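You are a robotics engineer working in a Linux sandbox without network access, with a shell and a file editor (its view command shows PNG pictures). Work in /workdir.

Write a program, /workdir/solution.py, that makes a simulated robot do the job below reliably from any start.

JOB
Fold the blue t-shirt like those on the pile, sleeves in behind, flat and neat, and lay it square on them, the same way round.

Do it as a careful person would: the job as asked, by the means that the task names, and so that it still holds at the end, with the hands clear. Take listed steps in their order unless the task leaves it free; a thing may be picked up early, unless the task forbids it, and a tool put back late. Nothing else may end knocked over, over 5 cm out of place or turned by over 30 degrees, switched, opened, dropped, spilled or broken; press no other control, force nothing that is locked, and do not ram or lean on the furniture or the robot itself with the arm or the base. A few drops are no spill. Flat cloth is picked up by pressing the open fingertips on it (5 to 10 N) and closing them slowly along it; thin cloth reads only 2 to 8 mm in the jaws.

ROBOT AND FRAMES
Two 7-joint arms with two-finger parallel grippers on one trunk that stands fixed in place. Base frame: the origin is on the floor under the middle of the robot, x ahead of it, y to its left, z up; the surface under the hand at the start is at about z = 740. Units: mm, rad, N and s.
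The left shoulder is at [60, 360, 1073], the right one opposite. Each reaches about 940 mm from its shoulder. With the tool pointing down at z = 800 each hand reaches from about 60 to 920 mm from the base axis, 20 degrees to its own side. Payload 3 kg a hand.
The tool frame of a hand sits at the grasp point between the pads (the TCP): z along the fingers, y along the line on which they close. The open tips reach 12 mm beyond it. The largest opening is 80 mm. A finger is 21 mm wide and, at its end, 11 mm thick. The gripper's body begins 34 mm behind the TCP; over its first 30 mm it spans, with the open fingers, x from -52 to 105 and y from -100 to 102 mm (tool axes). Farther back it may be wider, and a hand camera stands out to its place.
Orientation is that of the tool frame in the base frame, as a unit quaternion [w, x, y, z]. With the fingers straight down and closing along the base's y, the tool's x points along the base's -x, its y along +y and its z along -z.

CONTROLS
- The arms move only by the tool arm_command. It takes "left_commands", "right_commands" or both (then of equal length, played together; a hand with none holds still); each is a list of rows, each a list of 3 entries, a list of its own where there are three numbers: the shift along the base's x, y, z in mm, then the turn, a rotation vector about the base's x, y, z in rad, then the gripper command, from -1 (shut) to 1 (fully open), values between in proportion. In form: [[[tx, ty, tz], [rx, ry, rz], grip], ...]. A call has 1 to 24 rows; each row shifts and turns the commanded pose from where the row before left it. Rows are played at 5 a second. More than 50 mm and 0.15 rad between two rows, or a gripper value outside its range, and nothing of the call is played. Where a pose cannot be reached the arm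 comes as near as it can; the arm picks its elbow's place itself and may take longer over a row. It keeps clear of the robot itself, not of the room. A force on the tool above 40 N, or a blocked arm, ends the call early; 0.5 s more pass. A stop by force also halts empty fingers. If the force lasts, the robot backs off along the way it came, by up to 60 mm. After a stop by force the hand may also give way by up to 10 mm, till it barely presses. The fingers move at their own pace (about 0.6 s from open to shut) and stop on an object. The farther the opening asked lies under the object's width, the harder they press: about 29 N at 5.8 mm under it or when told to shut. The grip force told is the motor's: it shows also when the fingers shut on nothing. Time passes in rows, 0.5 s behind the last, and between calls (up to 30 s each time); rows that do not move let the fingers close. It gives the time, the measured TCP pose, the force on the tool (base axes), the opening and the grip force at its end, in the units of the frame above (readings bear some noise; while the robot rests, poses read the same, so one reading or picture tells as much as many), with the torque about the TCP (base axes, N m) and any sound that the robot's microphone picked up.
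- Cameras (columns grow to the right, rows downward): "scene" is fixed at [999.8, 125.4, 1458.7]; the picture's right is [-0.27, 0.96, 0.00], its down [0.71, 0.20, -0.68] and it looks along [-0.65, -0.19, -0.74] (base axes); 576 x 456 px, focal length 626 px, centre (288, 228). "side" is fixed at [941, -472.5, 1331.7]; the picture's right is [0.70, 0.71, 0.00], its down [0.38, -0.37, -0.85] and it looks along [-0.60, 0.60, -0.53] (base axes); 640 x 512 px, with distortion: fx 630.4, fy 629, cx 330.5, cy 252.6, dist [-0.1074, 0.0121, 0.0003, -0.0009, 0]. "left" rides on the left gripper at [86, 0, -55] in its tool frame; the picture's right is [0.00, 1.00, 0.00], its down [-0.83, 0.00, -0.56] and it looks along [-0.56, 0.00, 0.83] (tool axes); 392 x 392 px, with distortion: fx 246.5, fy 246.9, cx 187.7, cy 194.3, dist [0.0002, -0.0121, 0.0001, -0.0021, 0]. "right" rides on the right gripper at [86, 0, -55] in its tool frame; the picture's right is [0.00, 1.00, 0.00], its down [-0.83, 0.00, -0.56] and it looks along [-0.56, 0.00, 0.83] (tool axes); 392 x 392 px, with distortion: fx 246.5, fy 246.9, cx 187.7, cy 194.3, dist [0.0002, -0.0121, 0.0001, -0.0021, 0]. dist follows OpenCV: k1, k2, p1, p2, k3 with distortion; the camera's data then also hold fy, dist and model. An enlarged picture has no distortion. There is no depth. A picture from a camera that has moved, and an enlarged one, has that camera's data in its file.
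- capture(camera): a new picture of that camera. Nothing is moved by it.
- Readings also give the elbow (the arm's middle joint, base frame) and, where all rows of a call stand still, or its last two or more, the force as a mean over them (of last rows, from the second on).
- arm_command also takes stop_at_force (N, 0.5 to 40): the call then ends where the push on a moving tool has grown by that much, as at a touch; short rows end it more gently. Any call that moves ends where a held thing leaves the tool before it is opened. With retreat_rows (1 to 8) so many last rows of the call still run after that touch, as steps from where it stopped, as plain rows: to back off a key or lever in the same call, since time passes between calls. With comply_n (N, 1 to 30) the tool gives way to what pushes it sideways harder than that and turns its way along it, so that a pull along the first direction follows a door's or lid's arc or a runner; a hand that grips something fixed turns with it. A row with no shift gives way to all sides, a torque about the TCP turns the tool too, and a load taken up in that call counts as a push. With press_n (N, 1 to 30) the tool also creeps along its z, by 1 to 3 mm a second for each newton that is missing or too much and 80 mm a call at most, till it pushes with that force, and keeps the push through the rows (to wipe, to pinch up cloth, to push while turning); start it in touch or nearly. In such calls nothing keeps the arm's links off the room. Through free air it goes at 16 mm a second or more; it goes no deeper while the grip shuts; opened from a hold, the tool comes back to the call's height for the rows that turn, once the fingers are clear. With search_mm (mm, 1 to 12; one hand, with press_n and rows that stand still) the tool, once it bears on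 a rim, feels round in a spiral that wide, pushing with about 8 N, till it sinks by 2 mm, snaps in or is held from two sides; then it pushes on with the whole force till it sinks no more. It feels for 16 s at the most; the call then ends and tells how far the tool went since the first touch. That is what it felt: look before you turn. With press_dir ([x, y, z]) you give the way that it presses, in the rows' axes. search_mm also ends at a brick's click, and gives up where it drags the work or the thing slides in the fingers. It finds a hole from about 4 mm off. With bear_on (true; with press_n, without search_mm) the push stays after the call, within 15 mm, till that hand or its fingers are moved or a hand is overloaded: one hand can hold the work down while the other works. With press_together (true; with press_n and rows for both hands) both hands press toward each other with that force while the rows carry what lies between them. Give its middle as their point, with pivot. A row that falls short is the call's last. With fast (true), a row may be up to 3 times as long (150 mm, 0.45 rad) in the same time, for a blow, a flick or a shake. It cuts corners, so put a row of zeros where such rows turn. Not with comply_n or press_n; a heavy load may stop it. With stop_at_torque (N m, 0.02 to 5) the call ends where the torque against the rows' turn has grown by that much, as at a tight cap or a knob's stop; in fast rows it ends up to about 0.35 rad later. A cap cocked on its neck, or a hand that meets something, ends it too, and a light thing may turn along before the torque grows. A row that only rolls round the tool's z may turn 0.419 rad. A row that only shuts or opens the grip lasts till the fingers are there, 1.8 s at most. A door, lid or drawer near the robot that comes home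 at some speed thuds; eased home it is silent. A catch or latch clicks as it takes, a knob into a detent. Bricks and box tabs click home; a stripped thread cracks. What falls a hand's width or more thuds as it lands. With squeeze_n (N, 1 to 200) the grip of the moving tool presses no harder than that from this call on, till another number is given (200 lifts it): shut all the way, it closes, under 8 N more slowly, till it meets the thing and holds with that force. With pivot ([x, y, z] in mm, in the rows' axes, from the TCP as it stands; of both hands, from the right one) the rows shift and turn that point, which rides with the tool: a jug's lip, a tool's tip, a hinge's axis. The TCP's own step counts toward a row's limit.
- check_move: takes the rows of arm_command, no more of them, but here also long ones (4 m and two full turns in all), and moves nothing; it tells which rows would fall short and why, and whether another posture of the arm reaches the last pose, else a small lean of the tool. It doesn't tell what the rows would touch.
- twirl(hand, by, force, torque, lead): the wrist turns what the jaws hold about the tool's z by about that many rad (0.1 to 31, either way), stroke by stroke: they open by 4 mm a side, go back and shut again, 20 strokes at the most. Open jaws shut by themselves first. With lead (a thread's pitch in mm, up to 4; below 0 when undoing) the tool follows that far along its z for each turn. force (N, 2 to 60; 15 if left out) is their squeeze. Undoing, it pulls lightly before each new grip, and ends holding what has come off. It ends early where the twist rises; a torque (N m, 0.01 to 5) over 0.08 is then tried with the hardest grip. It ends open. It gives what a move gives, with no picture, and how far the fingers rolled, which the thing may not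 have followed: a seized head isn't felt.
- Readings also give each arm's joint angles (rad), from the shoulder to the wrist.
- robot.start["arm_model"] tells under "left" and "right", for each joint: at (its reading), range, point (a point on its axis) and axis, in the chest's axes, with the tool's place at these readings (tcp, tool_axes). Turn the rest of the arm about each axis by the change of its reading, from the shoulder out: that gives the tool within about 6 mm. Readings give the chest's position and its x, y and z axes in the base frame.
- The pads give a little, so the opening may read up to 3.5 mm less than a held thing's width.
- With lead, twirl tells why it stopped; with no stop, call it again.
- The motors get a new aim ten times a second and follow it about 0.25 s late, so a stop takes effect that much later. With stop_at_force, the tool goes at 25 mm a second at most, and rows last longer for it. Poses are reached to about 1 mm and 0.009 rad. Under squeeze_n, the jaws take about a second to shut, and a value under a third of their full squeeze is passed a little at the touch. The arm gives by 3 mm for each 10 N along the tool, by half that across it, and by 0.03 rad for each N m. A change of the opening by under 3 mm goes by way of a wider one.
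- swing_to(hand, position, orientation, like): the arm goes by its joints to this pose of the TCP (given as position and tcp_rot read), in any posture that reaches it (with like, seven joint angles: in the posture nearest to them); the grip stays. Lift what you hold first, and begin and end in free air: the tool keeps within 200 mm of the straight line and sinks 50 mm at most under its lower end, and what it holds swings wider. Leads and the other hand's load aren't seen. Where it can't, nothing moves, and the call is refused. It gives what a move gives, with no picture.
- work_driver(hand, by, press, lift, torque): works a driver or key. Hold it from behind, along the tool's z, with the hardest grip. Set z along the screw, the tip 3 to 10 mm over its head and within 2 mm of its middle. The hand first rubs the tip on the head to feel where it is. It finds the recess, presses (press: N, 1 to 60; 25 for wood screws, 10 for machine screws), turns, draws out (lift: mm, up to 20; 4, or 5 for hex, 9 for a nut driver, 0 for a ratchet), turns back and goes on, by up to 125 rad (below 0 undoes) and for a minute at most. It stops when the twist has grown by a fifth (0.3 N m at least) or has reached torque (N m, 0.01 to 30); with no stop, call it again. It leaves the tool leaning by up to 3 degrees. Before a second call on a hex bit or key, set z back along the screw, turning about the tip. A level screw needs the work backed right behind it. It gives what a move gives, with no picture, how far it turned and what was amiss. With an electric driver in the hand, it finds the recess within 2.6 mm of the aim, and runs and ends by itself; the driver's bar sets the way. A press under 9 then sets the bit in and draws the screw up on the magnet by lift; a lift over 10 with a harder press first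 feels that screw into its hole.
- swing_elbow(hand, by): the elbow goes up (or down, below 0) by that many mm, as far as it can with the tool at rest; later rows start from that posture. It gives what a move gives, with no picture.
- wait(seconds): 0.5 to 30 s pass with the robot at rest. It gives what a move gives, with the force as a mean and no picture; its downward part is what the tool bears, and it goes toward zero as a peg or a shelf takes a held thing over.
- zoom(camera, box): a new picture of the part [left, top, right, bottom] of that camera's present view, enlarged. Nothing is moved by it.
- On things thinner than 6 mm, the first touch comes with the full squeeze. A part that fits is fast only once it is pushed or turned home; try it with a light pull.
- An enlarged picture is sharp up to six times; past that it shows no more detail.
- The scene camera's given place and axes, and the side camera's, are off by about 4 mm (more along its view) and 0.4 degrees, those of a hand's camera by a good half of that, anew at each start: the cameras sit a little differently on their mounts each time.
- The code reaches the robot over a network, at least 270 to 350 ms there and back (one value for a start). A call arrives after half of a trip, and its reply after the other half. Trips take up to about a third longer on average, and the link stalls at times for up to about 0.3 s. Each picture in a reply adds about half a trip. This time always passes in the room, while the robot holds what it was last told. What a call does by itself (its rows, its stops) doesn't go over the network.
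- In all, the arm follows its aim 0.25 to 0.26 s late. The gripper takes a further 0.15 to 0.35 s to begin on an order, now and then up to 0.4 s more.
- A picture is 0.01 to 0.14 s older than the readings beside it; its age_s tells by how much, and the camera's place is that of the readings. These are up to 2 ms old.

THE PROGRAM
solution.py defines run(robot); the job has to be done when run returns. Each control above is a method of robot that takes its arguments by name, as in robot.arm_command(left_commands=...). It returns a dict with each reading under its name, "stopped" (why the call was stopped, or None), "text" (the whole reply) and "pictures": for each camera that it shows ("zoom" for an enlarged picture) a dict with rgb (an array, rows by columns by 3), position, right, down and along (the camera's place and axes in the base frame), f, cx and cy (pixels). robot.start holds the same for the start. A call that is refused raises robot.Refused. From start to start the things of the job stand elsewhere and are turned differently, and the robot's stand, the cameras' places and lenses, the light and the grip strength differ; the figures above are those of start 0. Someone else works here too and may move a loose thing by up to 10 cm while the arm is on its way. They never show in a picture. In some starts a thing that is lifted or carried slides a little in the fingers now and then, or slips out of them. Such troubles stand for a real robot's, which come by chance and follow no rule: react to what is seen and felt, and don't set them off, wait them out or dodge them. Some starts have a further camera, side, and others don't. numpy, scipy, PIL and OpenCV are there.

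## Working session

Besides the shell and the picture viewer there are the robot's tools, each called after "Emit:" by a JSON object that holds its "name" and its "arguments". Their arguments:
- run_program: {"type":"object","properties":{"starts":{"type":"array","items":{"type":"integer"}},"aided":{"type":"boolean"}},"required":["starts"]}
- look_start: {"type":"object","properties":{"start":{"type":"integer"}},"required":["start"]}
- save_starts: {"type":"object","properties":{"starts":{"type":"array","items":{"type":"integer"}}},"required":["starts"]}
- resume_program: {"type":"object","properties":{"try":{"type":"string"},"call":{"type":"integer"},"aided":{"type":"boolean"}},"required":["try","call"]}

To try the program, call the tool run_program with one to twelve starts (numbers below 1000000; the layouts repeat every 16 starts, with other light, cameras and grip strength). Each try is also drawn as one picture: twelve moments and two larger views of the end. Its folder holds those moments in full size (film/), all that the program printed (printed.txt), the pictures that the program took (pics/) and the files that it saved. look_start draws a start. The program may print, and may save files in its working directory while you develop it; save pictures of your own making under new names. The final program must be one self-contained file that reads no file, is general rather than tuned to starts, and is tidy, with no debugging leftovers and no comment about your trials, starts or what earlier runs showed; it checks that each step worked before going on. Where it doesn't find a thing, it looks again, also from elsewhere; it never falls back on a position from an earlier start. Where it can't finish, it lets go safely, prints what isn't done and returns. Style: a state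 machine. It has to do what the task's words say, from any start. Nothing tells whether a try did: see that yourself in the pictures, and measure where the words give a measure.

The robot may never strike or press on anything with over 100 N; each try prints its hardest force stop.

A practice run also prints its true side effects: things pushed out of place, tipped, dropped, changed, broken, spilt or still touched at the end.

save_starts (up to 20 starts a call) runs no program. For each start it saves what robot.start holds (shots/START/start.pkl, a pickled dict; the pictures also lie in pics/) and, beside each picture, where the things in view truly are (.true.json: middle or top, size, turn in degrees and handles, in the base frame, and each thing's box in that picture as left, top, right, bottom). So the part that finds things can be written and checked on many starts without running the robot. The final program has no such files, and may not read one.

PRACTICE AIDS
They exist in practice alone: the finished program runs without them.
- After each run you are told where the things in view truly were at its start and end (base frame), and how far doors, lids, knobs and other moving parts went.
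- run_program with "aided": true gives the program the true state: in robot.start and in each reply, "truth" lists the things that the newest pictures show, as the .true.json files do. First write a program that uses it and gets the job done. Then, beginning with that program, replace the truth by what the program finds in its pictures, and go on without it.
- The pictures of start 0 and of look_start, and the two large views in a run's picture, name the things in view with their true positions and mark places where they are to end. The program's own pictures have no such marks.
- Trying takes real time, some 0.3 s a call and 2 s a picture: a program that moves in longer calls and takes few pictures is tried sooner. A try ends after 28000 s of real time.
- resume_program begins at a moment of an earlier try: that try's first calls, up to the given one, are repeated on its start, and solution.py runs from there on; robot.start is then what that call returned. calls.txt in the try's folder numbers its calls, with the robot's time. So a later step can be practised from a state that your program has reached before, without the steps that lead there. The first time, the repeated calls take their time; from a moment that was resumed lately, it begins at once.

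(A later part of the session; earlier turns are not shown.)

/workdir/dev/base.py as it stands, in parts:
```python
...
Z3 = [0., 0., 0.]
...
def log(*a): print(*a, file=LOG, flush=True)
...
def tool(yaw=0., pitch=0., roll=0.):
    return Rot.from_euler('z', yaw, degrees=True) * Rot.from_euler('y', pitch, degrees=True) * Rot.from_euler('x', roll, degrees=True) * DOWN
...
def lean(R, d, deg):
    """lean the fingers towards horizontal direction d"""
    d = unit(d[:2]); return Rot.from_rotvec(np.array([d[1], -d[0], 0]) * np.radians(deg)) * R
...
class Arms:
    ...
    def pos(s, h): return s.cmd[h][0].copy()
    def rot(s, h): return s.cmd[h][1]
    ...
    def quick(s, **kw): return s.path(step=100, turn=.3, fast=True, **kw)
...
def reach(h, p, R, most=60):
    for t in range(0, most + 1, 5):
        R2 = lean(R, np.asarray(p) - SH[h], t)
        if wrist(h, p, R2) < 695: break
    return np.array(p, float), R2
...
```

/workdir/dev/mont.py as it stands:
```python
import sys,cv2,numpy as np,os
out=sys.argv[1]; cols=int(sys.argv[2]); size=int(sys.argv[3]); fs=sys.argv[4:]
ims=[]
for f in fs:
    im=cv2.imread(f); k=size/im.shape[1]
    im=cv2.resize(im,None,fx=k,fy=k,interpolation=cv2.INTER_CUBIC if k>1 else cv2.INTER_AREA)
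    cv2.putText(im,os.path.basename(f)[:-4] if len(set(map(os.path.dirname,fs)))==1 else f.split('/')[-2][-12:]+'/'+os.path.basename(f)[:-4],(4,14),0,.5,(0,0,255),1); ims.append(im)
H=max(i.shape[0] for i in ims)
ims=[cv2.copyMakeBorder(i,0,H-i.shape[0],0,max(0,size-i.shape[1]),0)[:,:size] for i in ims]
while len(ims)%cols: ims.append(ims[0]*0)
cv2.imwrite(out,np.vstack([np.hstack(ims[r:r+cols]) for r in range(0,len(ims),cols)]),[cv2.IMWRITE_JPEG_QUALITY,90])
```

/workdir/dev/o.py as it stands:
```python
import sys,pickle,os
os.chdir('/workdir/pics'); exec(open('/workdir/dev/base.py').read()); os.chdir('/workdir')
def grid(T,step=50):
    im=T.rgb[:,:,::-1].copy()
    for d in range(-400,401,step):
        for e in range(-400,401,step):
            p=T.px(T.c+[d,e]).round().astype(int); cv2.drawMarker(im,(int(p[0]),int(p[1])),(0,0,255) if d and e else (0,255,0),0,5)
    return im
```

View /workdir/start0/pics/000_scene.png

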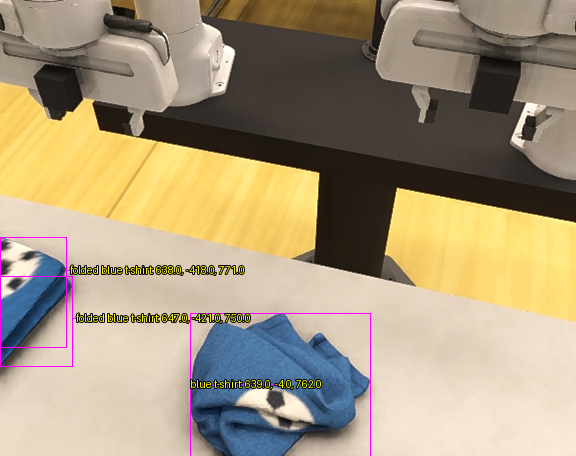

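```bash
cd /workdir; python3 dev/t2.py; ls runs/010_start7 runs/003_start0; cat runs/010_start7/log.txt | cut -c1-220 | head -80; cat shots/0/pics/*scene*.true.json | head -80
```

```text
runs/003_start0:
calls.txt
cap.pkl
cap.png
film
film.png
heap_a.pkl
heap_a.png
heap_b.pkl
heap_b.png
heap_c.pkl
heap_c.png
heap_top.pkl
heap_top.png
pics
pile_a.pkl
pile_a.png
pile_b.pkl
pile_b.png
pile_c.pkl
pile_c.png
pile_top.pkl
pile_top.png
printed.txt
solution.py

runs/010_start7:
a0.png
a0_raw.pkl
a0_raw.png
a0_z.pkl
a0_z.png
a1.png
a1_raw.pkl
a1_raw.png
a1_z.pkl
a1_z.png
a2.png
a2_raw.pkl
a2_raw.png
a2_z.pkl
a2_z.png
b0.png
b0_hang.pkl
b0_hang.png
b1.png
b1_hang.pkl
b1_hang.png
b1_raw.pkl
b1_raw.png
b1_z.pkl
b1_z.png
b2.png
b2_hang.pkl
b2_hang.png
b2_raw.pkl
b2_raw.png
b2_z.pkl
b2_z.png
b3.png
b3_raw.pkl
b3_raw.png
b3_z.pkl
b3_z.png
calls.txt
film
film.png
log.txt
pics
printed.txt
solution.py
#1 [2.5 real 2] n=5  l:[ 483   32 1023] e=[ 3.9 -4.2 -2.6] w=79.7 F=[0.7, -0.8, 0.7] r:[ 382 -452 1046] e=[ 1.9 -2.5 -3.6] w=80.0 F=[-0.2, 0.1, -0.2]
#2 cap a0_raw
#3 zoom a0_z
#4 [6.3 real 4] n=8  l:[493 -34 805] e=[1.1 4.9 5. ] w=45.2 F=[-0.3, 0.8, -1.1]
#5 [8.1 real 18] n=4  l:[493 -37 760] e=[1.7 1.5 6.3] w=45.0 F=[-1.0, 1.7, 8.2]
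#6 [11.3 real 41] n=7  l:[492 -38 788] e=[ 0.3  0.6 -0.5] w=7.7 F=[-0.5, -0.5, -0.4]
#7 [13.5 real 35] n=6  l:[ 457 -157 1294] e=[6.8 3.  3.5] w=7.7 F=[0.5, 0.4, -0.6]
#8 [17.1 real 53] n=14  l:[447 318 772] e=[-3.  -1.5  3.7] w=7.7 F=[0.1, -2.9, 9.3]
#9 [20.0 real 39] n=3  l:[454 322 839] e=[3.7 2.2 1.3] w=39.5 F=[1.3, 0.4, -1.4]
#10 [23.0 real 8] n=7  l:[ 502   28 1226] e=[ 2.  -2.  -0.1] w=79.6 F=[-0.1, 0.7, 0.2] r:[ 381 -452 1047] e=[ 0.7 -2.1 -3.4] w=80.0 F=[0.6, 0.4, 0.2]
#11 cap a1_raw
#12 zoom a1_z
length 313.639920928443
#13 [26.7 real 1] n=7  l:[500 114 799] e=[-1.7 -1.6 -0.9] w=44.7 F=[0.7, -0.1, -0.6]
#14 [28.3 real 8] n=4  l:[503 116 754] e=[ 0.5 -0.5  1.2] w=44.7 F=[-0.2, 0.7, 2.4]
#15 [31.1 real 24] n=7  l:[502 117 789] e=[0.1 1.4 0.5] w=4.5 F=[0.3, 0.1, -0.4]
#16 [33.5 real 34] n=8  l:[ 448 -157 1290] e=[-1.6  3.4 -0.1] w=4.5 F=[0.2, -0.4, 0.0]
#17 [37.4 real 36] n=14  l:[449 319 768] e=[-1.  -0.7 -0.2] w=4.5 F=[0.2, -0.1, 1.6]
#18 [39.9 real 21] n=3  l:[451 321 838] e=[ 0.8  0.7 -0.2] w=40.6 F=[0.2, 0.4, -1.2]
#19 [42.1 real 4] n=6  l:[ 507   31 1227] e=[7.1 0.7 1.4] w=80.2 F=[0.3, -1.1, -0.8] r:[ 381 -452 1047] e=[ 1.  -2.1 -3.4] w=80.0 F=[0.3, -1.1, -0.6]
#20 cap a2_raw
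#21 zoom a2_z
length 447.150981213281
#22 [45.9 real 5] n=7  l:[437 354 793] e=[ 1.6  0.1 -6.8] w=44.7 F=[-0.3, 0.9, -0.6] r:[351 -49 802] e=[0.9 0.  1.9] w=45.2 F=[0.6, 1.0, -0.6]
#23 [47.5 real 13] n=4  l:[438 354 755] e=[2.2 0.3 1.9] w=44.7 F=[-1.4, -0.8, 10.0] r:[351 -48 754] e=[1.  0.3 1.2] w=45.2 F=[-0.2, 0.1, 3.1]
#24 [56.3 real 74] n=7  l:[436 355 789] e=[0.6 1.3 0.2] w=6.8 F=[-0.4, 0.2, 0.0] r:[351 -50 788] e=[ 0.7 -0.9 -0.6] w=3.6 F=[0.8, 0.1, 0.0]
held True
span 411.28416149576265
#25 [59.3 real 30] n=7  l:[ 683  237 1113] e=[2.8 1.8 3.1] w=7.1 F=[0.2, -0.9, -0.4] r:[ 678 -174 1113] e=[-2.   1.3  2.7] w=3.6 F=[-0.3, 1.5, 0.7]
#26 [62.0 real 25] n=16 stopped in row 10 (right hand): the force on the tool changed by as much as was asked; the commanded pose now lies on the row's line, as far along as the tool got l:[ 680  275 1110] e=[0. 0. 0.] w
stretched 487.29999999999995
#27 cap b0_hang
#28 [65.6 real 37] n=11  l:[351 268 770] e=[ 1.2 -1.6  1.9] w=7.2 F=[0.0, -1.9, -0.5] r:[ 350 -212  767] e=[ 0.3 -2.2 -0.7] w=3.6 F=[-0.4, 1.7, 0.5]
#29 [67.7 real 18] n=3  l:[350 270 839] e=[ 0.3 -0.   1.1] w=40.2 F=[0.7, 0.1, -0.5] r:[ 350 -212  838] e=[-0.3 -2.6 -0.5] w=39.4 F=[0.7, -1.1, -0.8]
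#30 [70.1 real 6] n=7  l:[ 503   31 1225] e=[ 2.8  1.1 -1.2] w=80.0 F=[-0.5, 0.0, -0.7] r:[ 381 -453 1047] e=[ 1.2 -3.1 -2.6] w=39.4 F=[1.0, -0.1, -0.5]
#31 cap b1_raw
#32 zoom b1_z
#33 [76.7 real 3] n=7  l:[339 272 802] e=[-1.9  2.3  2.5] w=45.1 F=[-0.1, -0.6, 0.5] r:[594 -16 800] e=[ 2.9 -2.5 -0.3] w=44.9 F=[0.0, -0.1, -1.0]
#34 [78.3 real 8] n=4  l:[339 271 756] e=[-1.9  1.8  2.2] w=45.1 F=[-1.0, 1.2, 7.6] r:[594 -15 754] e=[ 2.7 -1.1  1.2] w=44.6 F=[0.4, 0.3, 4.5]
#35 [87.4 real 81] n=7  l:[339 271 788] e=[-2.2  1.3 -0.5] w=6.6 F=[-0.5, -0.6, -0.4] r:[593 -16 787] e=[ 1.8 -2.3 -1.2] w=3.6 F=[-0.2, -0.5, 0.7]
held True
span 377.9874562427004
#36 [90.9 real 41] n=9  l:[ 738  220 1166] e=[-1.9  1.2 -3.8] w=6.3 F=[-0.4, -0.6, -0.3] r:[ 738 -162 1171] e=[-1.9 -2.8  0.9] w=3.6 F=[0.4, 0.5, -0.4]
#37 [93.0 real 16] n=16 stopped in row 7 (right hand): the force on the tool changed by as much as was asked; the commanded pose now lies on the row's line, as far along as the tool got l:[ 740  241 1170] e=[0. 0. 0.] w=
stretched 425.2
#38 cap b1_hang
#39 [97.0 real 32] n=13  l:[348 240 770] e=[-1.9  1.5  1.6] w=6.2 F=[1.1, -1.7, 0.1] r:[ 350 -182  769] e=[-0.5 -3.4  0.8] w=3.6 F=[-0.2, 2.4, -0.8]
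#40 [99.8 real 14] n=3  l:[348 241 840] e=[-1.9  2.5  2.4] w=40.6 F=[0.0, 0.1, 0.5] r:[ 354 -177  838] e=[3.6 1.6 0.1] w=39.7 F=[-0.4, 0.4, -0.4]
#41 [102.1 real 2] n=7  l:[ 503   34 1228] e=[3.1 3.9 1.9] w=80.0 F=[0.0, 0.4, -0.4] r:[ 382 -452 1050] e=[ 1.8 -1.8 -0.4] w=39.7 F=[0.4, -0.5, -0.7]
#42 cap b2_raw
#43 zoom b2_z
#44 [107.3 real 3] n=7  l:[586 195 803] e=[-1.2  2.2  2.7] w=45.0 F=[1.1, -0.1, 0.4] r:[633 -83 802] e=[3.  7.4 2.2] w=44.8 F=[0.3, 0.3, 1.2]
#45 [108.9 real 6] n=4  l:[588 194 755] e=[0.2 1.3 1.4] w=44.8 F=[-0.3, -0.5, 3.5] r:[630 -89 755] e=[0.8 1.6 1.3] w=44.8 F=[0.3, 0.3, 0.8]
#46 [112.9 real 25] n=7  l:[588 194 786] e=[ 0.3  1.3 -2.2] w=3.9 F=[0.1, -0.5, -0.6] r:[629 -91 789] e=[-0.4  0.   0.3] w=2.9 F=[-0.1, 1.4, -0.4]
held True
span 286.465874386764
#47 [115.1 real 16] n=6  l:[ 745  172 1208] e=[-4.6 -0.7  8.1] w=3.9 F=[0.0, -0.1, -0.4] r:[ 751 -109 1198] e=[ 1.3  3.9 -1.7] w=2.9 F=[-0.8, 1.2, -1.0]
#48 [116.8 real 10] n=16 stopped in row 4 (left hand): the force on the tool changed by as much as was asked; the commanded pose now lies on the row's line, as far along as the tool got l:[ 748  183 1203] e=[0. 0. 0.] w=
stretched 301.5
#49 cap b2_hang
#50 [120.7 real 24] n=13  l:[351 180 767] e=[ 1.3  2.8 -1.2] w=3.9 F=[0.6, -3.6, -1.0] r:[ 351 -119  770] e=[ 0.8 -1.8  1.6] w=2.9 F=[-0.4, 2.6, 0.6]
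#51 [122.7 real 13] n=3  l:[352 181 837] e=[ 1.9  4.2 -1.2] w=40.2 F=[-0.8, -0.3, -1.1] r:[ 353 -117  839] e=[ 2.8 -0.3  1.1] w=40.0 F=[-0.5, -0.3, 0.9]
#52 [125.5 real 5] n=6  l:[ 504   31 1225] e=[ 4.   0.7 -0.4] w=79.8 F=[0.4, 0.6, 0.9] r:[ 383 -452 1048] e=[ 3.4 -1.5 -2.2] w=40.0 F=[-1.3, 0.5, -0.1]
#53 cap b3_raw
#54 zoom b3_z
{"time_s": 0.0, "things": [{"name": "blue t-shirt", "centre": [639.0, -4.0, 762.0], "corners": [[527.0, -14.0, 755.0], [636.0, -99.0, 756.0], [747.0, 19.0, 750.0], [592.0, 116.0, 745.0]], "top_z": 805.0, "box": [190, 313, 370, 456]}, {"name": "folded blue t-shirt", "centre": [638.0, -418.0, 771.0], "size": [189.0, 229.0, 21.0], "yaw": -99.0, "tilt": 0, "foot_top_z": [761.0, 782.0], "box": [0, 237, 66, 347]}, {"name": "folded blue t-shirt", "centre": [647.0, -421.0, 750.0], "size": [189.0, 229.0, 21.0], "yaw": -101.0, "tilt": 0, "foot_top_z": [738.0, 762.0], "box": [0, 276, 72, 366]}]}
```

View /workdir/pics/m.jpg

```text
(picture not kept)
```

```bash
cd /workdir; python3 dev/mont.py pics/m.jpg 4 480 runs/003_start0/pile_*.png runs/010_start7/b2_hang.png runs/010_start1/b2_hang.png runs/010_start7/b1_hang.png runs/010_start1/b1_hang.png; cat runs/010_start7/calls.txt | cut -c1-160 | tail -20; cat runs/010_start7/printed.txt
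```

```text
35 87.4 s arm_command
36 90.9 s arm_command
37 93.0 s arm_command
38 93.4 s capture
39 97.0 s arm_command
40 99.8 s arm_command
41 102.1 s arm_command
42 102.5 s capture
43 103.0 s zoom
44 107.3 s arm_command
45 108.9 s arm_command
46 112.9 s arm_command
47 115.1 s arm_command
48 116.8 s arm_command
49 117.1 s capture
50 120.7 s arm_command
51 122.7 s arm_command
52 125.5 s arm_command
53 125.8 s capture
54 126.4 s zoom
```

View /workdir/pics/m.jpg

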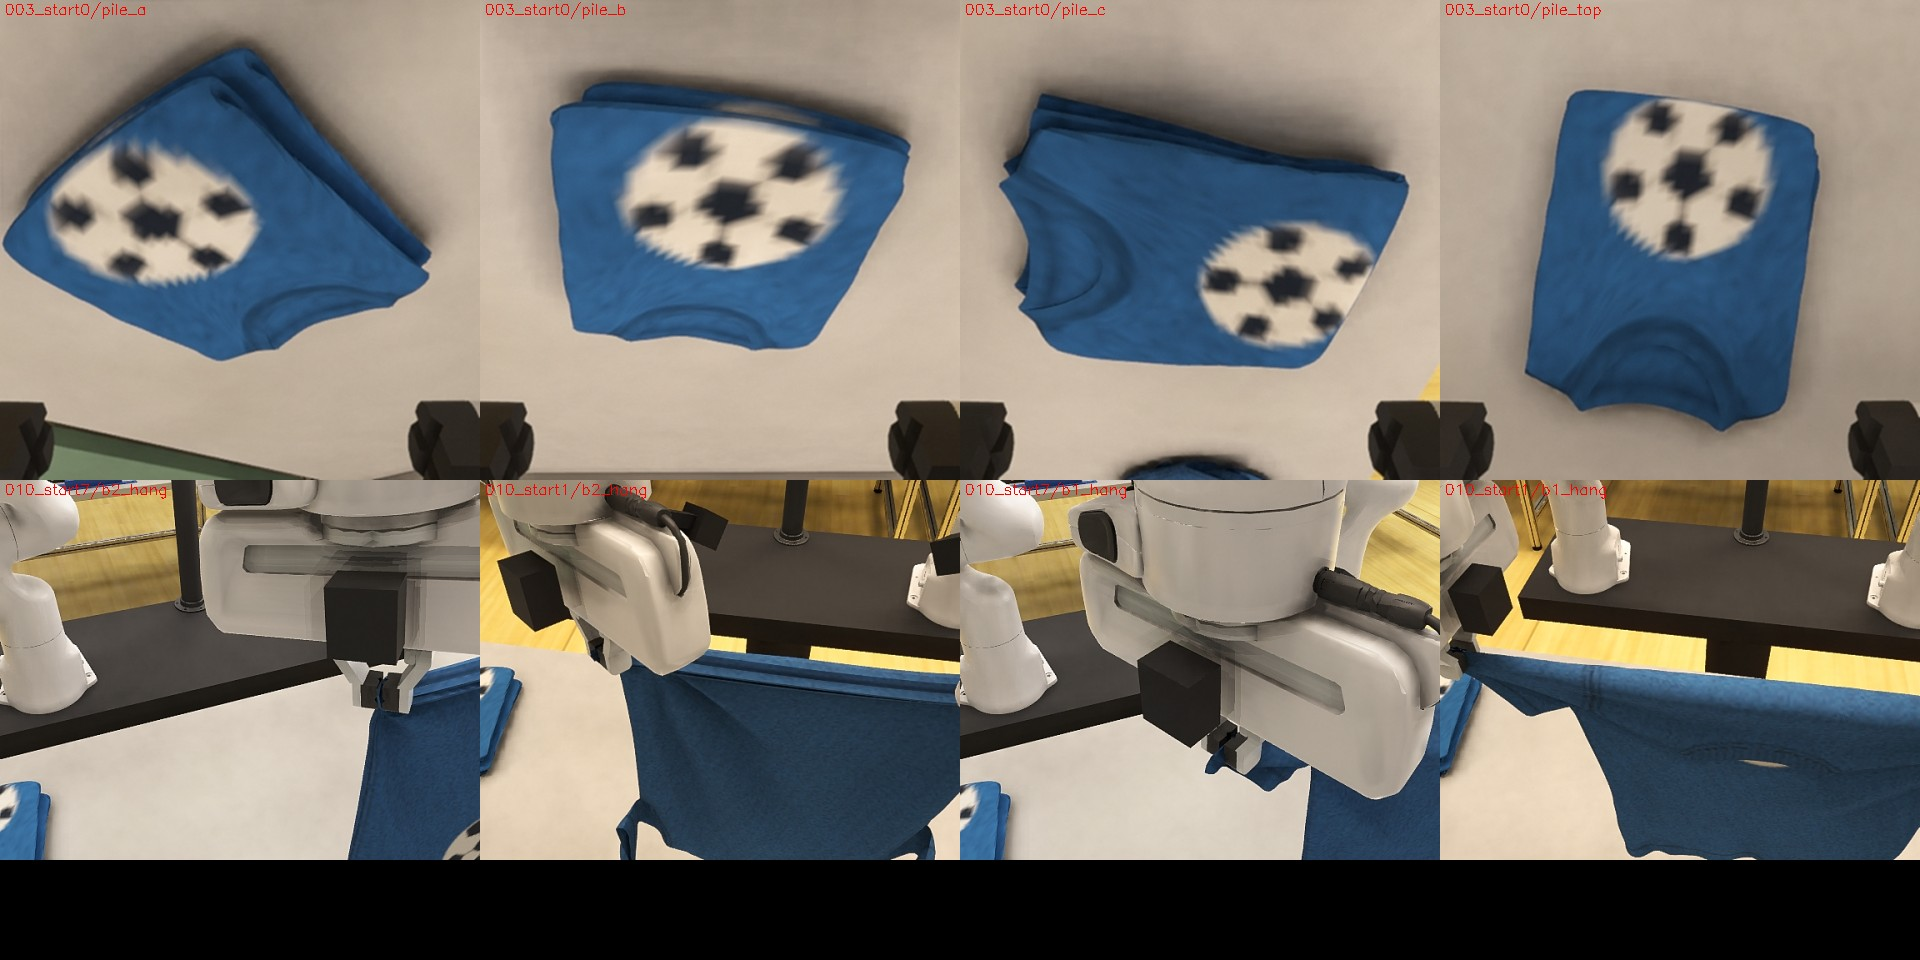

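```bash
cd /workdir; cat > dev/k1.py <<'EOF'
def chk(A, name, **hands):
    rows = {}
    for h, w in hands.items():
        p, R = A.pos(h), A.rot(h); rows[h + '_commands'] = []
        for q, S in w:
            rows[h + '_commands'].append([(np.array(q) - p).tolist(), (S * R.inv()).as_rotvec().tolist(), 0.]); p, R = np.array(q, float), S
    try:
        r = A.r.check_move(**rows); log(name, '|', r['text'][:260].replace('\n', ' '))
    except A.r.Refused as e: log(name, 'REFUSED', e)
def run(robot):
    A = Arms(robot)
    A.quick(left=[([450, 250, 950], tool(), 0.)], right=[([450, -250, 950], tool(), 0.)])
    r = robot.check_move(left_commands=[[[0, 0, 10], Z3, 0.]]); log({k: v for k, v in r.items()})
    r = robot.check_move(left_commands=[[[0, 0, 10], Z3, 0.], [[900, 0, 10], Z3, 0.]]); log({k: v for k, v in r.items()})
    r = robot.check_move(left_commands=[[[0, 0, 10], Z3, 0.], [[0, -450, 10], Z3, 0.]]); log({k: v for k, v in r.items()})
    for xn, yc in [(300, 0), (300, 130), (340, 60), (385, 60), (435, 0), (435, 60)]:
        for sg in (1, -1):
            for far in ('left', 'right'):
                near = 'left' if far == 'right' else 'right'
                f = [(xn + 330, yc + sg * 228, 900), (xn + 330, yc + sg * 228, 753), (xn + 330, yc + sg * 90, 880), (xn + 330, yc - sg * 48, 762)]
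                n = [(xn + 25, yc + sg * 145, 900), (xn + 25, yc + sg * 145, 753), (xn + 25, yc + sg * 90, 810), (xn + 25, yc + sg * 35, 762)]
                chk(A, f'side xn{xn} yc{yc} sg{sg} far={far}', **{far: [reach(far, p, tool(), 20) for p in f], near: [reach(near, p, tool(), 20) for p in n]})
    for xn, yc in [(300, 0), (300, 130), (435, 30)]:
        for sep in (120, 150):
            for ln in (0, 10, 20):
                for yaw in (-90, 90, 0):
                    w = [(xn + 15, 900), (xn + 15, 753), (xn + 210, 930), (xn + 400, 775)]
                    chk(A, f'half xn{xn} yc{yc} sep{sep} lean{ln} yaw{yaw}', left=[reach('left', (x, yc + sep / 2, z), lean(tool(yaw), [0, -1], ln), 25) for x, z in w], right=[reach('right', (x, yc - sep / 2, z), lean(tool(-yaw), [0, 1], ln), 25) for x, z in w])
EOF
cat dev/base.py dev/k1.py > solution.py
```

```text
(no output)
```

Emit:
{"name": "run_program", "arguments": {"starts": [3], "aided": true}}

```text
start 3: the program ran to its end; ended at 34 s after 82 calls; force stops 0; side effects: none; picture: runs/011_start3/film.png
truly, at the start (base frame, mm): blue t-shirt middle [477.0, -76.0, 762.0]; folded blue t-shirt middle [442.0, -407.0, 771.0], turned -95.0 degrees; folded blue t-shirt middle [452.0, -409.0, 750.0], turned -97.0 degrees
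truly, at the end (base frame, mm): blue t-shirt middle [477.0, -76.0, 762.0]; folded blue t-shirt middle [442.0, -407.0, 771.0], turned -95.0 degrees; folded blue t-shirt middle [452.0, -409.0, 750.0], turned -97.0 degrees
```

```bash
cd /workdir; cut -c1-330 runs/011_start3/log.txt
```

```text
#1 [1.3 real 1] n=2  l:[451 249 951] e=[ 1.  -1.4  1.2] w=39.8 F=[0.5, -0.8, 0.6] r:[ 450 -250  950] e=[-0.4  0.3  0.5] w=39.9 F=[0.2, -0.3, 0.0]
{'stopped': None, 'text': 'every row is in reach', 'every row is in reach': '', 'truth': [{'name': 'blue t-shirt', 'centre': [477.0, -76.0, 762.0], 'corners': [[365.0, -72.0, 755.0], [462.0, -170.0, 756.0], [587.0, -66.0, 750.0], [444.0, 49.0, 745.0]], 'top_z': 805.0}, {'name': 'folded blue t-shirt', 'centre': [442.0, -407.0, 77
{'stopped': None, 'text': 'left hand would fall short: row 2 (row 2: the arm is stretched; short by 497.0 mm and 0.0 rad; no clear posture reaches the last pose from here)', 'left hand would fall short': 'row 2 (row 2: the arm is stretched; short by 497.0 mm and 0.0 rad; no clear posture reaches the last pose from here)', 'truth
{'stopped': None, 'text': 'left hand would fall short: row 2 (row 2: the arm would meet the other arm; short by 89.0 mm and 0.0 rad; no clear posture reaches the last pose from here)', 'left hand would fall short': 'row 2 (row 2: the arm would meet the other arm; short by 89.0 mm and 0.0 rad; no clear posture reaches the last po
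side xn300 yc0 sg1 far=left | every row is in reach
side xn300 yc0 sg1 far=right | every row is in reach
side xn300 yc0 sg-1 far=left | every row is in reach
side xn300 yc0 sg-1 far=right | every row is in reach
side xn300 yc130 sg1 far=left | every row is in reach
side xn300 yc130 sg1 far=right | left hand would fall short: row 2 (row 2: the arm would meet the other arm; short by 17.0 mm and 0.0 rad; another posture of the arm reaches the last pose) right hand would fall short: row 1, 2, 3 (row 1: the arm is stretched; short by 53.0 mm and 0.035 rad; a
side xn300 yc130 sg-1 far=left | every row is in reach
side xn300 yc130 sg-1 far=right | every row is in reach
side xn340 yc60 sg1 far=left | every row is in reach
side xn340 yc60 sg1 far=right | right hand would fall short: row 1, 2, 3 (row 1: the arm is stretched; short by 20.0 mm and 0.017 rad; another posture of the arm reaches the last pose)
side xn340 yc60 sg-1 far=left | every row is in reach
side xn340 yc60 sg-1 far=right | every row is in reach
side xn385 yc60 sg1 far=left | every row is in reach
side xn385 yc60 sg1 far=right | left hand would fall short: row 2, 3 (row 2: the arm would meet the other arm; short by 110.0 mm and 0.0 rad; another posture of the arm reaches the last pose) right hand would fall short: row 1, 2, 3 (row 1: the arm would meet the other arm; short by 93.0 mm 
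side xn385 yc60 sg-1 far=left | left hand would fall short: row 1 (row 1: the arm would meet the other arm; short by 76.0 mm and 0.052 rad; another posture of the arm reaches the last pose) right hand would fall short: row 1 (row 1: the arm would meet the other arm; short by 28.0 mm and 0.0 
side xn385 yc60 sg-1 far=right | left hand would fall short: row 4 (row 4: the arm would meet the other arm; short by 10.0 mm and 0.0 rad; another posture of the arm reaches the last pose)
side xn435 yc0 sg1 far=left | left hand would fall short: row 4 (row 4: the arm would meet the other arm; short by 12.0 mm and 0.017 rad; another posture of the arm reaches the last pose)
side xn435 yc0 sg1 far=right | left hand would fall short: row 3 (row 3: the arm would meet the other arm; short by 78.0 mm and 0.0 rad; another posture of the arm reaches the last pose) right hand would fall short: row 1, 2, 3 (row 1: the arm would meet the other arm; short by 109.0 mm and
side xn435 yc0 sg-1 far=left | left hand would fall short: row 1, 2, 3 (row 1: the arm would meet the other arm; short by 109.0 mm and 0.052 rad; another posture of the arm reaches the last pose)
side xn435 yc0 sg-1 far=right | right hand would fall short: row 4 (row 4: the arm would meet the other arm; short by 23.0 mm and 0.035 rad; another posture of the arm reaches the last pose)
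side xn435 yc60 sg1 far=left | left hand would fall short: row 4 (row 4: the arm would meet the other arm; short by 11.0 mm and 0.0 rad; another posture of the arm reaches the last pose)
side xn435 yc60 sg1 far=right | left hand would fall short: row 1 (row 1: the arm would meet the other arm; short by 10.0 mm and 0.0 rad; another posture of the arm reaches the last pose) right hand would fall short: row 1, 2, 3 (row 1: the arm would meet the other arm; short by 132.0 mm and
side xn435 yc60 sg-1 far=left | left hand would fall short: row 1, 2, 3 (row 1: the arm would meet the other arm; short by 109.0 mm and 0.087 rad; another posture of the arm reaches the last pose)
side xn435 yc60 sg-1 far=right | right hand would fall short: row 4 (row 4: the arm would meet the other arm; short by 17.0 mm and 0.035 rad; another posture of the arm reaches the last pose)
half xn300 yc0 sep120 lean0 yaw-90 | left hand would fall short: row 4 (row 4: the arm would meet the other arm; short by 61.0 mm and 0.0 rad; another posture of the arm reaches the last pose)
half xn300 yc0 sep120 lean0 yaw90 | left hand would fall short: row 1 (row 1: the arm would meet the other arm; short by 30.0 mm and 0.192 rad; another posture of the arm reaches the last pose) right hand would fall short: row 1 (row 1: the arm would meet the other arm; short by 30.0 mm and 0.19
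half xn300 yc0 sep120 lean0 yaw0 | left hand would fall short: row 4 (row 4: the arm would meet the other arm; short by 25.0 mm and 0.0 rad; another posture of the arm reaches the last pose) right hand would fall short: row 4 (row 4: the arm would meet the other arm; short by 29.0 mm and 0.0 ra
half xn300 yc0 sep120 lean10 yaw-90 | every row is in reach
half xn300 yc0 sep120 lean10 yaw90 | left hand would fall short: row 1 (row 1: the arm would meet the other arm; short by 8.0 mm and 0.052 rad; another posture of the arm reaches the last pose) right hand would fall short: row 1 (row 1: the arm would meet the other arm; short by 8.0 mm and 0.052 
half xn300 yc0 sep120 lean10 yaw0 | every row is in reach
half xn300 yc0 sep120 lean20 yaw-90 | every row is in reach
half xn300 yc0 sep120 lean20 yaw90 | left hand would fall short: row 2 (row 2: the arm would meet the other arm; short by 124.0 mm and 0.0 rad; another posture of the arm reaches the last pose) right hand would fall short: row 2, 3, 4 (row 2: the arm would meet the other arm; short by 87.0 mm and
half xn300 yc0 sep120 lean20 yaw0 | every row is in reach
half xn300 yc0 sep150 lean0 yaw-90 | every row is in reach
half xn300 yc0 sep150 lean0 yaw90 | left hand would fall short: row 1 (row 1: the arm would meet the other arm; short by 15.0 mm and 0.105 rad; another posture of the arm reaches the last pose) right hand would fall short: row 1 (row 1: the arm would meet the other arm; short by 14.0 mm and 0.10
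half xn300 yc0 sep150 lean0 yaw0 | every row is in reach
half xn300 yc0 sep150 lean10 yaw-90 | every row is in reach
half xn300 yc0 sep150 lean10 yaw90 | left hand would fall short: row 2 (row 2: the arm would meet the other arm; short by 124.0 mm and 0.0 rad; another posture of the arm reaches the last pose) right hand would fall short: row 2 (row 2: the arm would meet the other arm; short by 87.0 mm and 0.0 r
half xn300 yc0 sep150 lean10 yaw0 | every row is in reach
half xn300 yc0 sep150 lean20 yaw-90 | every row is in reach
half xn300 yc0 sep150 lean20 yaw90 | left hand would fall short: row 2, 3, 4 (row 2: joint 1 at its end (1 is at the shoulder); short by 54.0 mm and 0.0 rad; another posture of the arm reaches the last pose)
half xn300 yc0 sep150 lean20 yaw0 | left hand would fall short: row 2, 3 (row 2: joint 1 at its end (1 is at the shoulder); short by 56.0 mm and 0.0 rad; another posture of the arm reaches the last pose)
half xn300 yc130 sep120 lean0 yaw-90 | left hand would fall short: row 4 (row 4: the arm would meet the other arm; short by 46.0 mm and 0.0 rad; another posture of the arm reaches the last pose) right hand would fall short: row 4 (row 4: joint 1 at its end (1 is at the shoulder); short by 147.0 mm 
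half xn300 yc130 sep120 lean0 yaw90 | left hand would fall short: row 2, 3, 4 (row 2: joint 4, 7 at its end (1 is at the shoulder); short by 62.0 mm and 0.0 rad; another posture of the arm reaches the last pose) right hand would fall short: row 1, 2, 3, 4 (row 1: joint 7 at its end (1 is at the sh
half xn300 yc130 sep120 lean0 yaw0 | left hand would fall short: row 3 (row 3: the arm would meet the other arm; short by 144.0 mm and 0.0 rad; another posture of the arm reaches the last pose) right hand would fall short: row 3 (row 3: the arm would meet the other arm; short by 144.0 mm and 0.0 
half xn300 yc130 sep120 lean10 yaw-90 | left hand would fall short: row 2 (row 2: the arm would meet the robot's body; short by 95.0 mm and 0.0 rad; another posture of the arm reaches the last pose)
half xn300 yc130 sep120 lean10 yaw90 | left hand would fall short: row 2 (row 2: the arm would meet the other arm; short by 61.0 mm and 0.0 rad; another posture of the arm reaches the last pose) right hand would fall short: row 1, 2 (row 1: joint 7 at its end (1 is at the shoulder); short by 52.0 m
half xn300 yc130 sep120 lean10 yaw0 | left hand would fall short: row 2, 3 (row 2: the arm would meet the other arm; short by 79.0 mm and 0.0 rad; another posture of the arm reaches the last pose)
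half xn300 yc130 sep120 lean20 yaw-90 | left hand would fall short: row 3 (row 3: the arm would meet the other arm; short by 155.0 mm and 0.0 rad; another posture of the arm reaches the last pose)
half xn300 yc130 sep120 lean20 yaw90 | left hand would fall short: row 4 (row 4: the arm would meet the other arm; short by 210.0 mm and 0.0 rad; another posture of the arm reaches the last pose)
half xn300 yc130 sep120 lean20 yaw0 | left hand would fall short: row 4 (row 4: the arm would meet the other arm; short by 26.0 mm and 0.0 rad; another posture of the arm reaches the last pose)
half xn300 yc130 sep150 lean0 yaw-90 | right hand would fall short: row 4 (row 4: the arm would meet the other arm; short by 12.0 mm and 0.0 rad; another posture of the arm reaches the last pose)
half xn300 yc130 sep150 lean0 yaw90 | left hand would fall short: row 1 (row 1: the arm would meet the other arm; short by 5.0 mm and 0.052 rad; another posture of the arm reaches the last pose) right hand would fall short: row 1 (row 1: the arm would meet the other arm; short by 42.0 mm and 0.192
half xn300 yc130 sep150 lean0 yaw0 | right hand would fall short: row 4 (row 4: the arm would meet the other arm; short by 60.0 mm and 0.0 rad; another posture of the arm reaches the last pose)
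half xn300 yc130 sep150 lean10 yaw-90 | left hand would fall short: row 3 (row 3: the arm would meet the other arm; short by 67.0 mm and 0.0 rad; another posture of the arm reaches the last pose)
half xn300 yc130 sep150 lean10 yaw90 | left hand would fall short: row 1 (row 1: the arm would meet the other arm; short by 5.0 mm and 0.052 rad; another posture of the arm reaches the last pose) right hand would fall short: row 1 (row 1: the arm would meet the other arm; short by 11.0 mm and 0.052
half xn300 yc130 sep150 lean10 yaw0 | every row is in reach
half xn300 yc130 sep150 lean20 yaw-90 | every row is in reach
half xn300 yc130 sep150 lean20 yaw90 | every row is in reach
half xn300 yc130 sep150 lean20 yaw0 | every row is in reach
half xn435 yc30 sep120 lean0 yaw-90 | left hand would fall short: row 4 (row 4: joint 1, 2 at its end (1 is at the shoulder); short by 13.0 mm and 0.017 rad; another posture of the arm reaches the last pose)
half xn435 yc30 sep120 lean0 yaw90 | left hand would fall short: row 1 (row 1: the arm would meet the other arm; short by 20.0 mm and 0.192 rad; another posture of the arm reaches the last pose) right hand would fall short: row 1 (row 1: the arm would meet the other arm; short by 30.0 mm and 0.20
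half xn435 yc30 sep120 lean0 yaw0 | left hand would fall short: row 3, 4 (row 3: the arm would meet the other arm; short by 13.0 mm and 0.0 rad; another posture of the arm reaches the last pose) right hand would fall short: row 3 (row 3: the arm would meet the other arm; short by 13.0 mm and 0.0
half xn435 yc30 sep120 lean10 yaw-90 | every row is in reach
half xn435 yc30 sep120 lean10 yaw90 | left hand would fall short: row 2, 3, 4 (row 2: joint 1, 7 at its end (1 is at the shoulder); short by 119.0 mm and 0.0 rad; another posture of the arm reaches the last pose)
half xn435 yc30 sep120 lean10 yaw0 | every row is in reach
half xn435 yc30 sep120 lean20 yaw-90 | every row is in reach
half xn435 yc30 sep120 lean20 yaw90 | left hand would fall short: row 2 (row 2: joint 1, 7 at its end (1 is at the shoulder); short by 36.0 mm and 0.0 rad; another posture of the arm reaches the last pose)
half xn435 yc30 sep120 lean20 yaw0 | every row is in reach
half xn435 yc30 sep150 lean0 yaw-90 | every row is in reach
half xn435 yc30 sep150 lean0 yaw90 | left hand would fall short: row 1 (row 1: the arm would meet the other arm; short by 10.0 mm and 0.105 rad; another posture of the arm reaches the last pose) right hand would fall short: row 1 (row 1: the arm would meet the other arm; short by 15.0 mm and 0.10
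half xn435 yc30 sep150 lean0 yaw0 | every row is in reach
half xn435 yc30 sep150 lean10 yaw-90 | every row is in reach
half xn435 yc30 sep150 lean10 yaw90 | left hand would fall short: row 3 (row 3: the arm would meet the other arm; short by 155.0 mm and 0.0 rad; another posture of the arm reaches the last pose) right hand would fall short: row 3 (row 3: the arm would meet the other arm; short by 210.0 mm and 0.0 
half xn435 yc30 sep150 lean10 yaw0 | every row is in reach
half xn435 yc30 sep150 lean20 yaw-90 | every row is in reach
half xn435 yc30 sep150 lean20 yaw90 | left hand would fall short: row 2 (row 2: joint 1, 7 at its end (1 is at the shoulder); short by 19.0 mm and 0.0 rad; another posture of the arm reaches the last pose)
half xn435 yc30 sep150 lean20 yaw0 | every row is in reach
```

```bash
cd /workdir; python3 -c "
import pickle,numpy as np
s=pickle.load(open('shots/3/start.pkl','rb'))
print([k for k in s])
for h in ('left','right'):
    m=s['arm_model'][h]
    print(h, m if not isinstance(m,dict) else {k:(v if k!='joints' else '') for k,v in m.items()})
    if isinstance(m,dict) and 'joints' in m:
        for j in m['joints']: print(j)
"; cat runs/011_start3/calls.txt | head -5; sed -n 1,200p dev/ortho1.py
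```

```text
['stopped', 'text', 't', 'left_position', 'left_tcp_rot', 'left_ft_force', 'left_torque', 'left_gripper_width', 'left_gripper_force', 'left_joint angles', 'left_elbow', 'right_position', 'right_tcp_rot', 'right_ft_force', 'right_torque', 'right_gripper_width', 'right_gripper_force', 'right_joint angles', 'right_elbow', 'chest position', 'chest axes', 'pictures', 'arm_model']
left {'at': [0.12322, -0.08186, 0.0644, 2.09335, 0.00576, 1.12993, 0.18535], 'range': [[-2.86234, 2.86234], [-1.72788, 1.72788], [-2.86234, 2.86234], [0.10472, 3.03687], [-2.86234, 2.86234], [-0.57596, 3.12414], [-3.64774, 2.07694]], 'point': [[60.0, 360.0, 0.0], [60.0, 360.0, 0.0], [34.4, 363.2, 314.9], [115.1, 347.8, 321.7], [491.0, 277.0, 232.5], [491.0, 277.0, 232.5], [577.5, 260.8, 125.5]], 'axis': [[0.0, 0.0, -1.0], [0.1229, 0.9924, 0.0], [0.0812, -0.0101, -0.9967], [0.1864, 0.9825, 0.0053], [-0.889, 0.1664, 0.4266], [0.1839, 0.9829, 0.0], [-0.0001, 0.0, 1.0]], 'slides': [False, False, False, False, False, False, False], 'tcp': [577.5, 260.8, 25.5], 'tool_axes': [[-1.0, -0.0003, -0.0001], [-0.0003, 1.0, 0.0], [0.0001, 0.0, -1.0]]}
right {'at': [0.17942, -0.25045, 0.13701, 2.3918, 0.04049, 0.9985, 0.2899], 'range': [[-2.86234, 2.86234], [-1.72788, 1.72788], [-2.86234, 2.86234], [0.10472, 3.03687], [-2.86234, 2.86234], [-0.57596, 3.12414], [-3.64774, 2.07694]], 'point': [[60.0, -360.0, 0.0], [60.0, -360.0, 0.0], [-17.1, -374.0, 306.1], [58.8, -348.8, 326.4], [409.9, -240.4, 187.7], [409.9, -240.4, 187.7], [494.3, -215.2, 80.7]], 'axis': [[0.0, 0.0, 1.0], [-0.1785, 0.9839, 0.0], [-0.2439, -0.0443, 0.9688], [-0.3069, 0.9511, -0.0338], [0.8055, 0.2407, -0.5415], [-0.2862, 0.9582, 0.0002], [0.0, 0.0002, -1.0]], 'slides': [False, False, False, False, False, False, False], 'tcp': [494.2, -215.2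, -19.3], 'tool_axes': [[-1.0, -0.0003, 0.0], [-0.0003, 1.0, 0.0002], [0.0, 0.0002, -1.0]]}
1 1.3 s arm_command
2 1.7 s check_move
3 2.1 s check_move
4 2.5 s check_move
5 2.8 s check_move
import pickle,numpy as np,cv2,glob
exec(open('dev/ortho0.py').read().split('X,Y=')[0])
X,Y=np.meshgrid(np.arange(1300,100,-4.),np.arange(750,-950,-4.),indexing='ij')
P=np.stack([X,Y,X*0+740],-1)
ims=[]
for i in range(16):
    R=glob.glob(f'runs/00[56]_start{i}')[0]
    out=np.zeros(X.shape+(3,),np.uint8)
    for n in ['l1','r1','l0','r0']:
        p=pickle.load(open(f'{R}/{n}.pkl','rb'))
        u,v=project(p,P)
        im=cv2.remap(p['rgb'][:,:,::-1].copy(),u.astype('f'),v.astype('f'),cv2.INTER_LINEAR)
        ok=(u>0)&(u<391)&(v>0)&((v<250)|((v<380)&(u>110)&(u<265)))&((Y>-35)==(n[0]=='l'))
        out[ok]=im[ok]
    for x in range(200,1300,200): cv2.line(out,(0,(1300-x)//4),(9,(1300-x)//4),(0,0,255)); cv2.putText(out,str(x),(0,(1300-x)//4),0,.3,(0,255,0))
    for y in range(-800,750,200): cv2.line(out,((750-y)//4,290),((750-y)//4,299),(0,0,255));cv2.putText(out,str(y),((750-y)//4,296),0,.3,(0,255,0))
    cv2.putText(out,str(i),(30,20),0,.6,(0,0,255),2)
    ims.append(out)
cv2.imwrite('pics/m.jpg',np.vstack([np.hstack(ims[r*4:r*4+4]) for r in range(4)]))
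```

```bash
cd /workdir; python3 dev/ortho1.py
```

```text
(no output)
```

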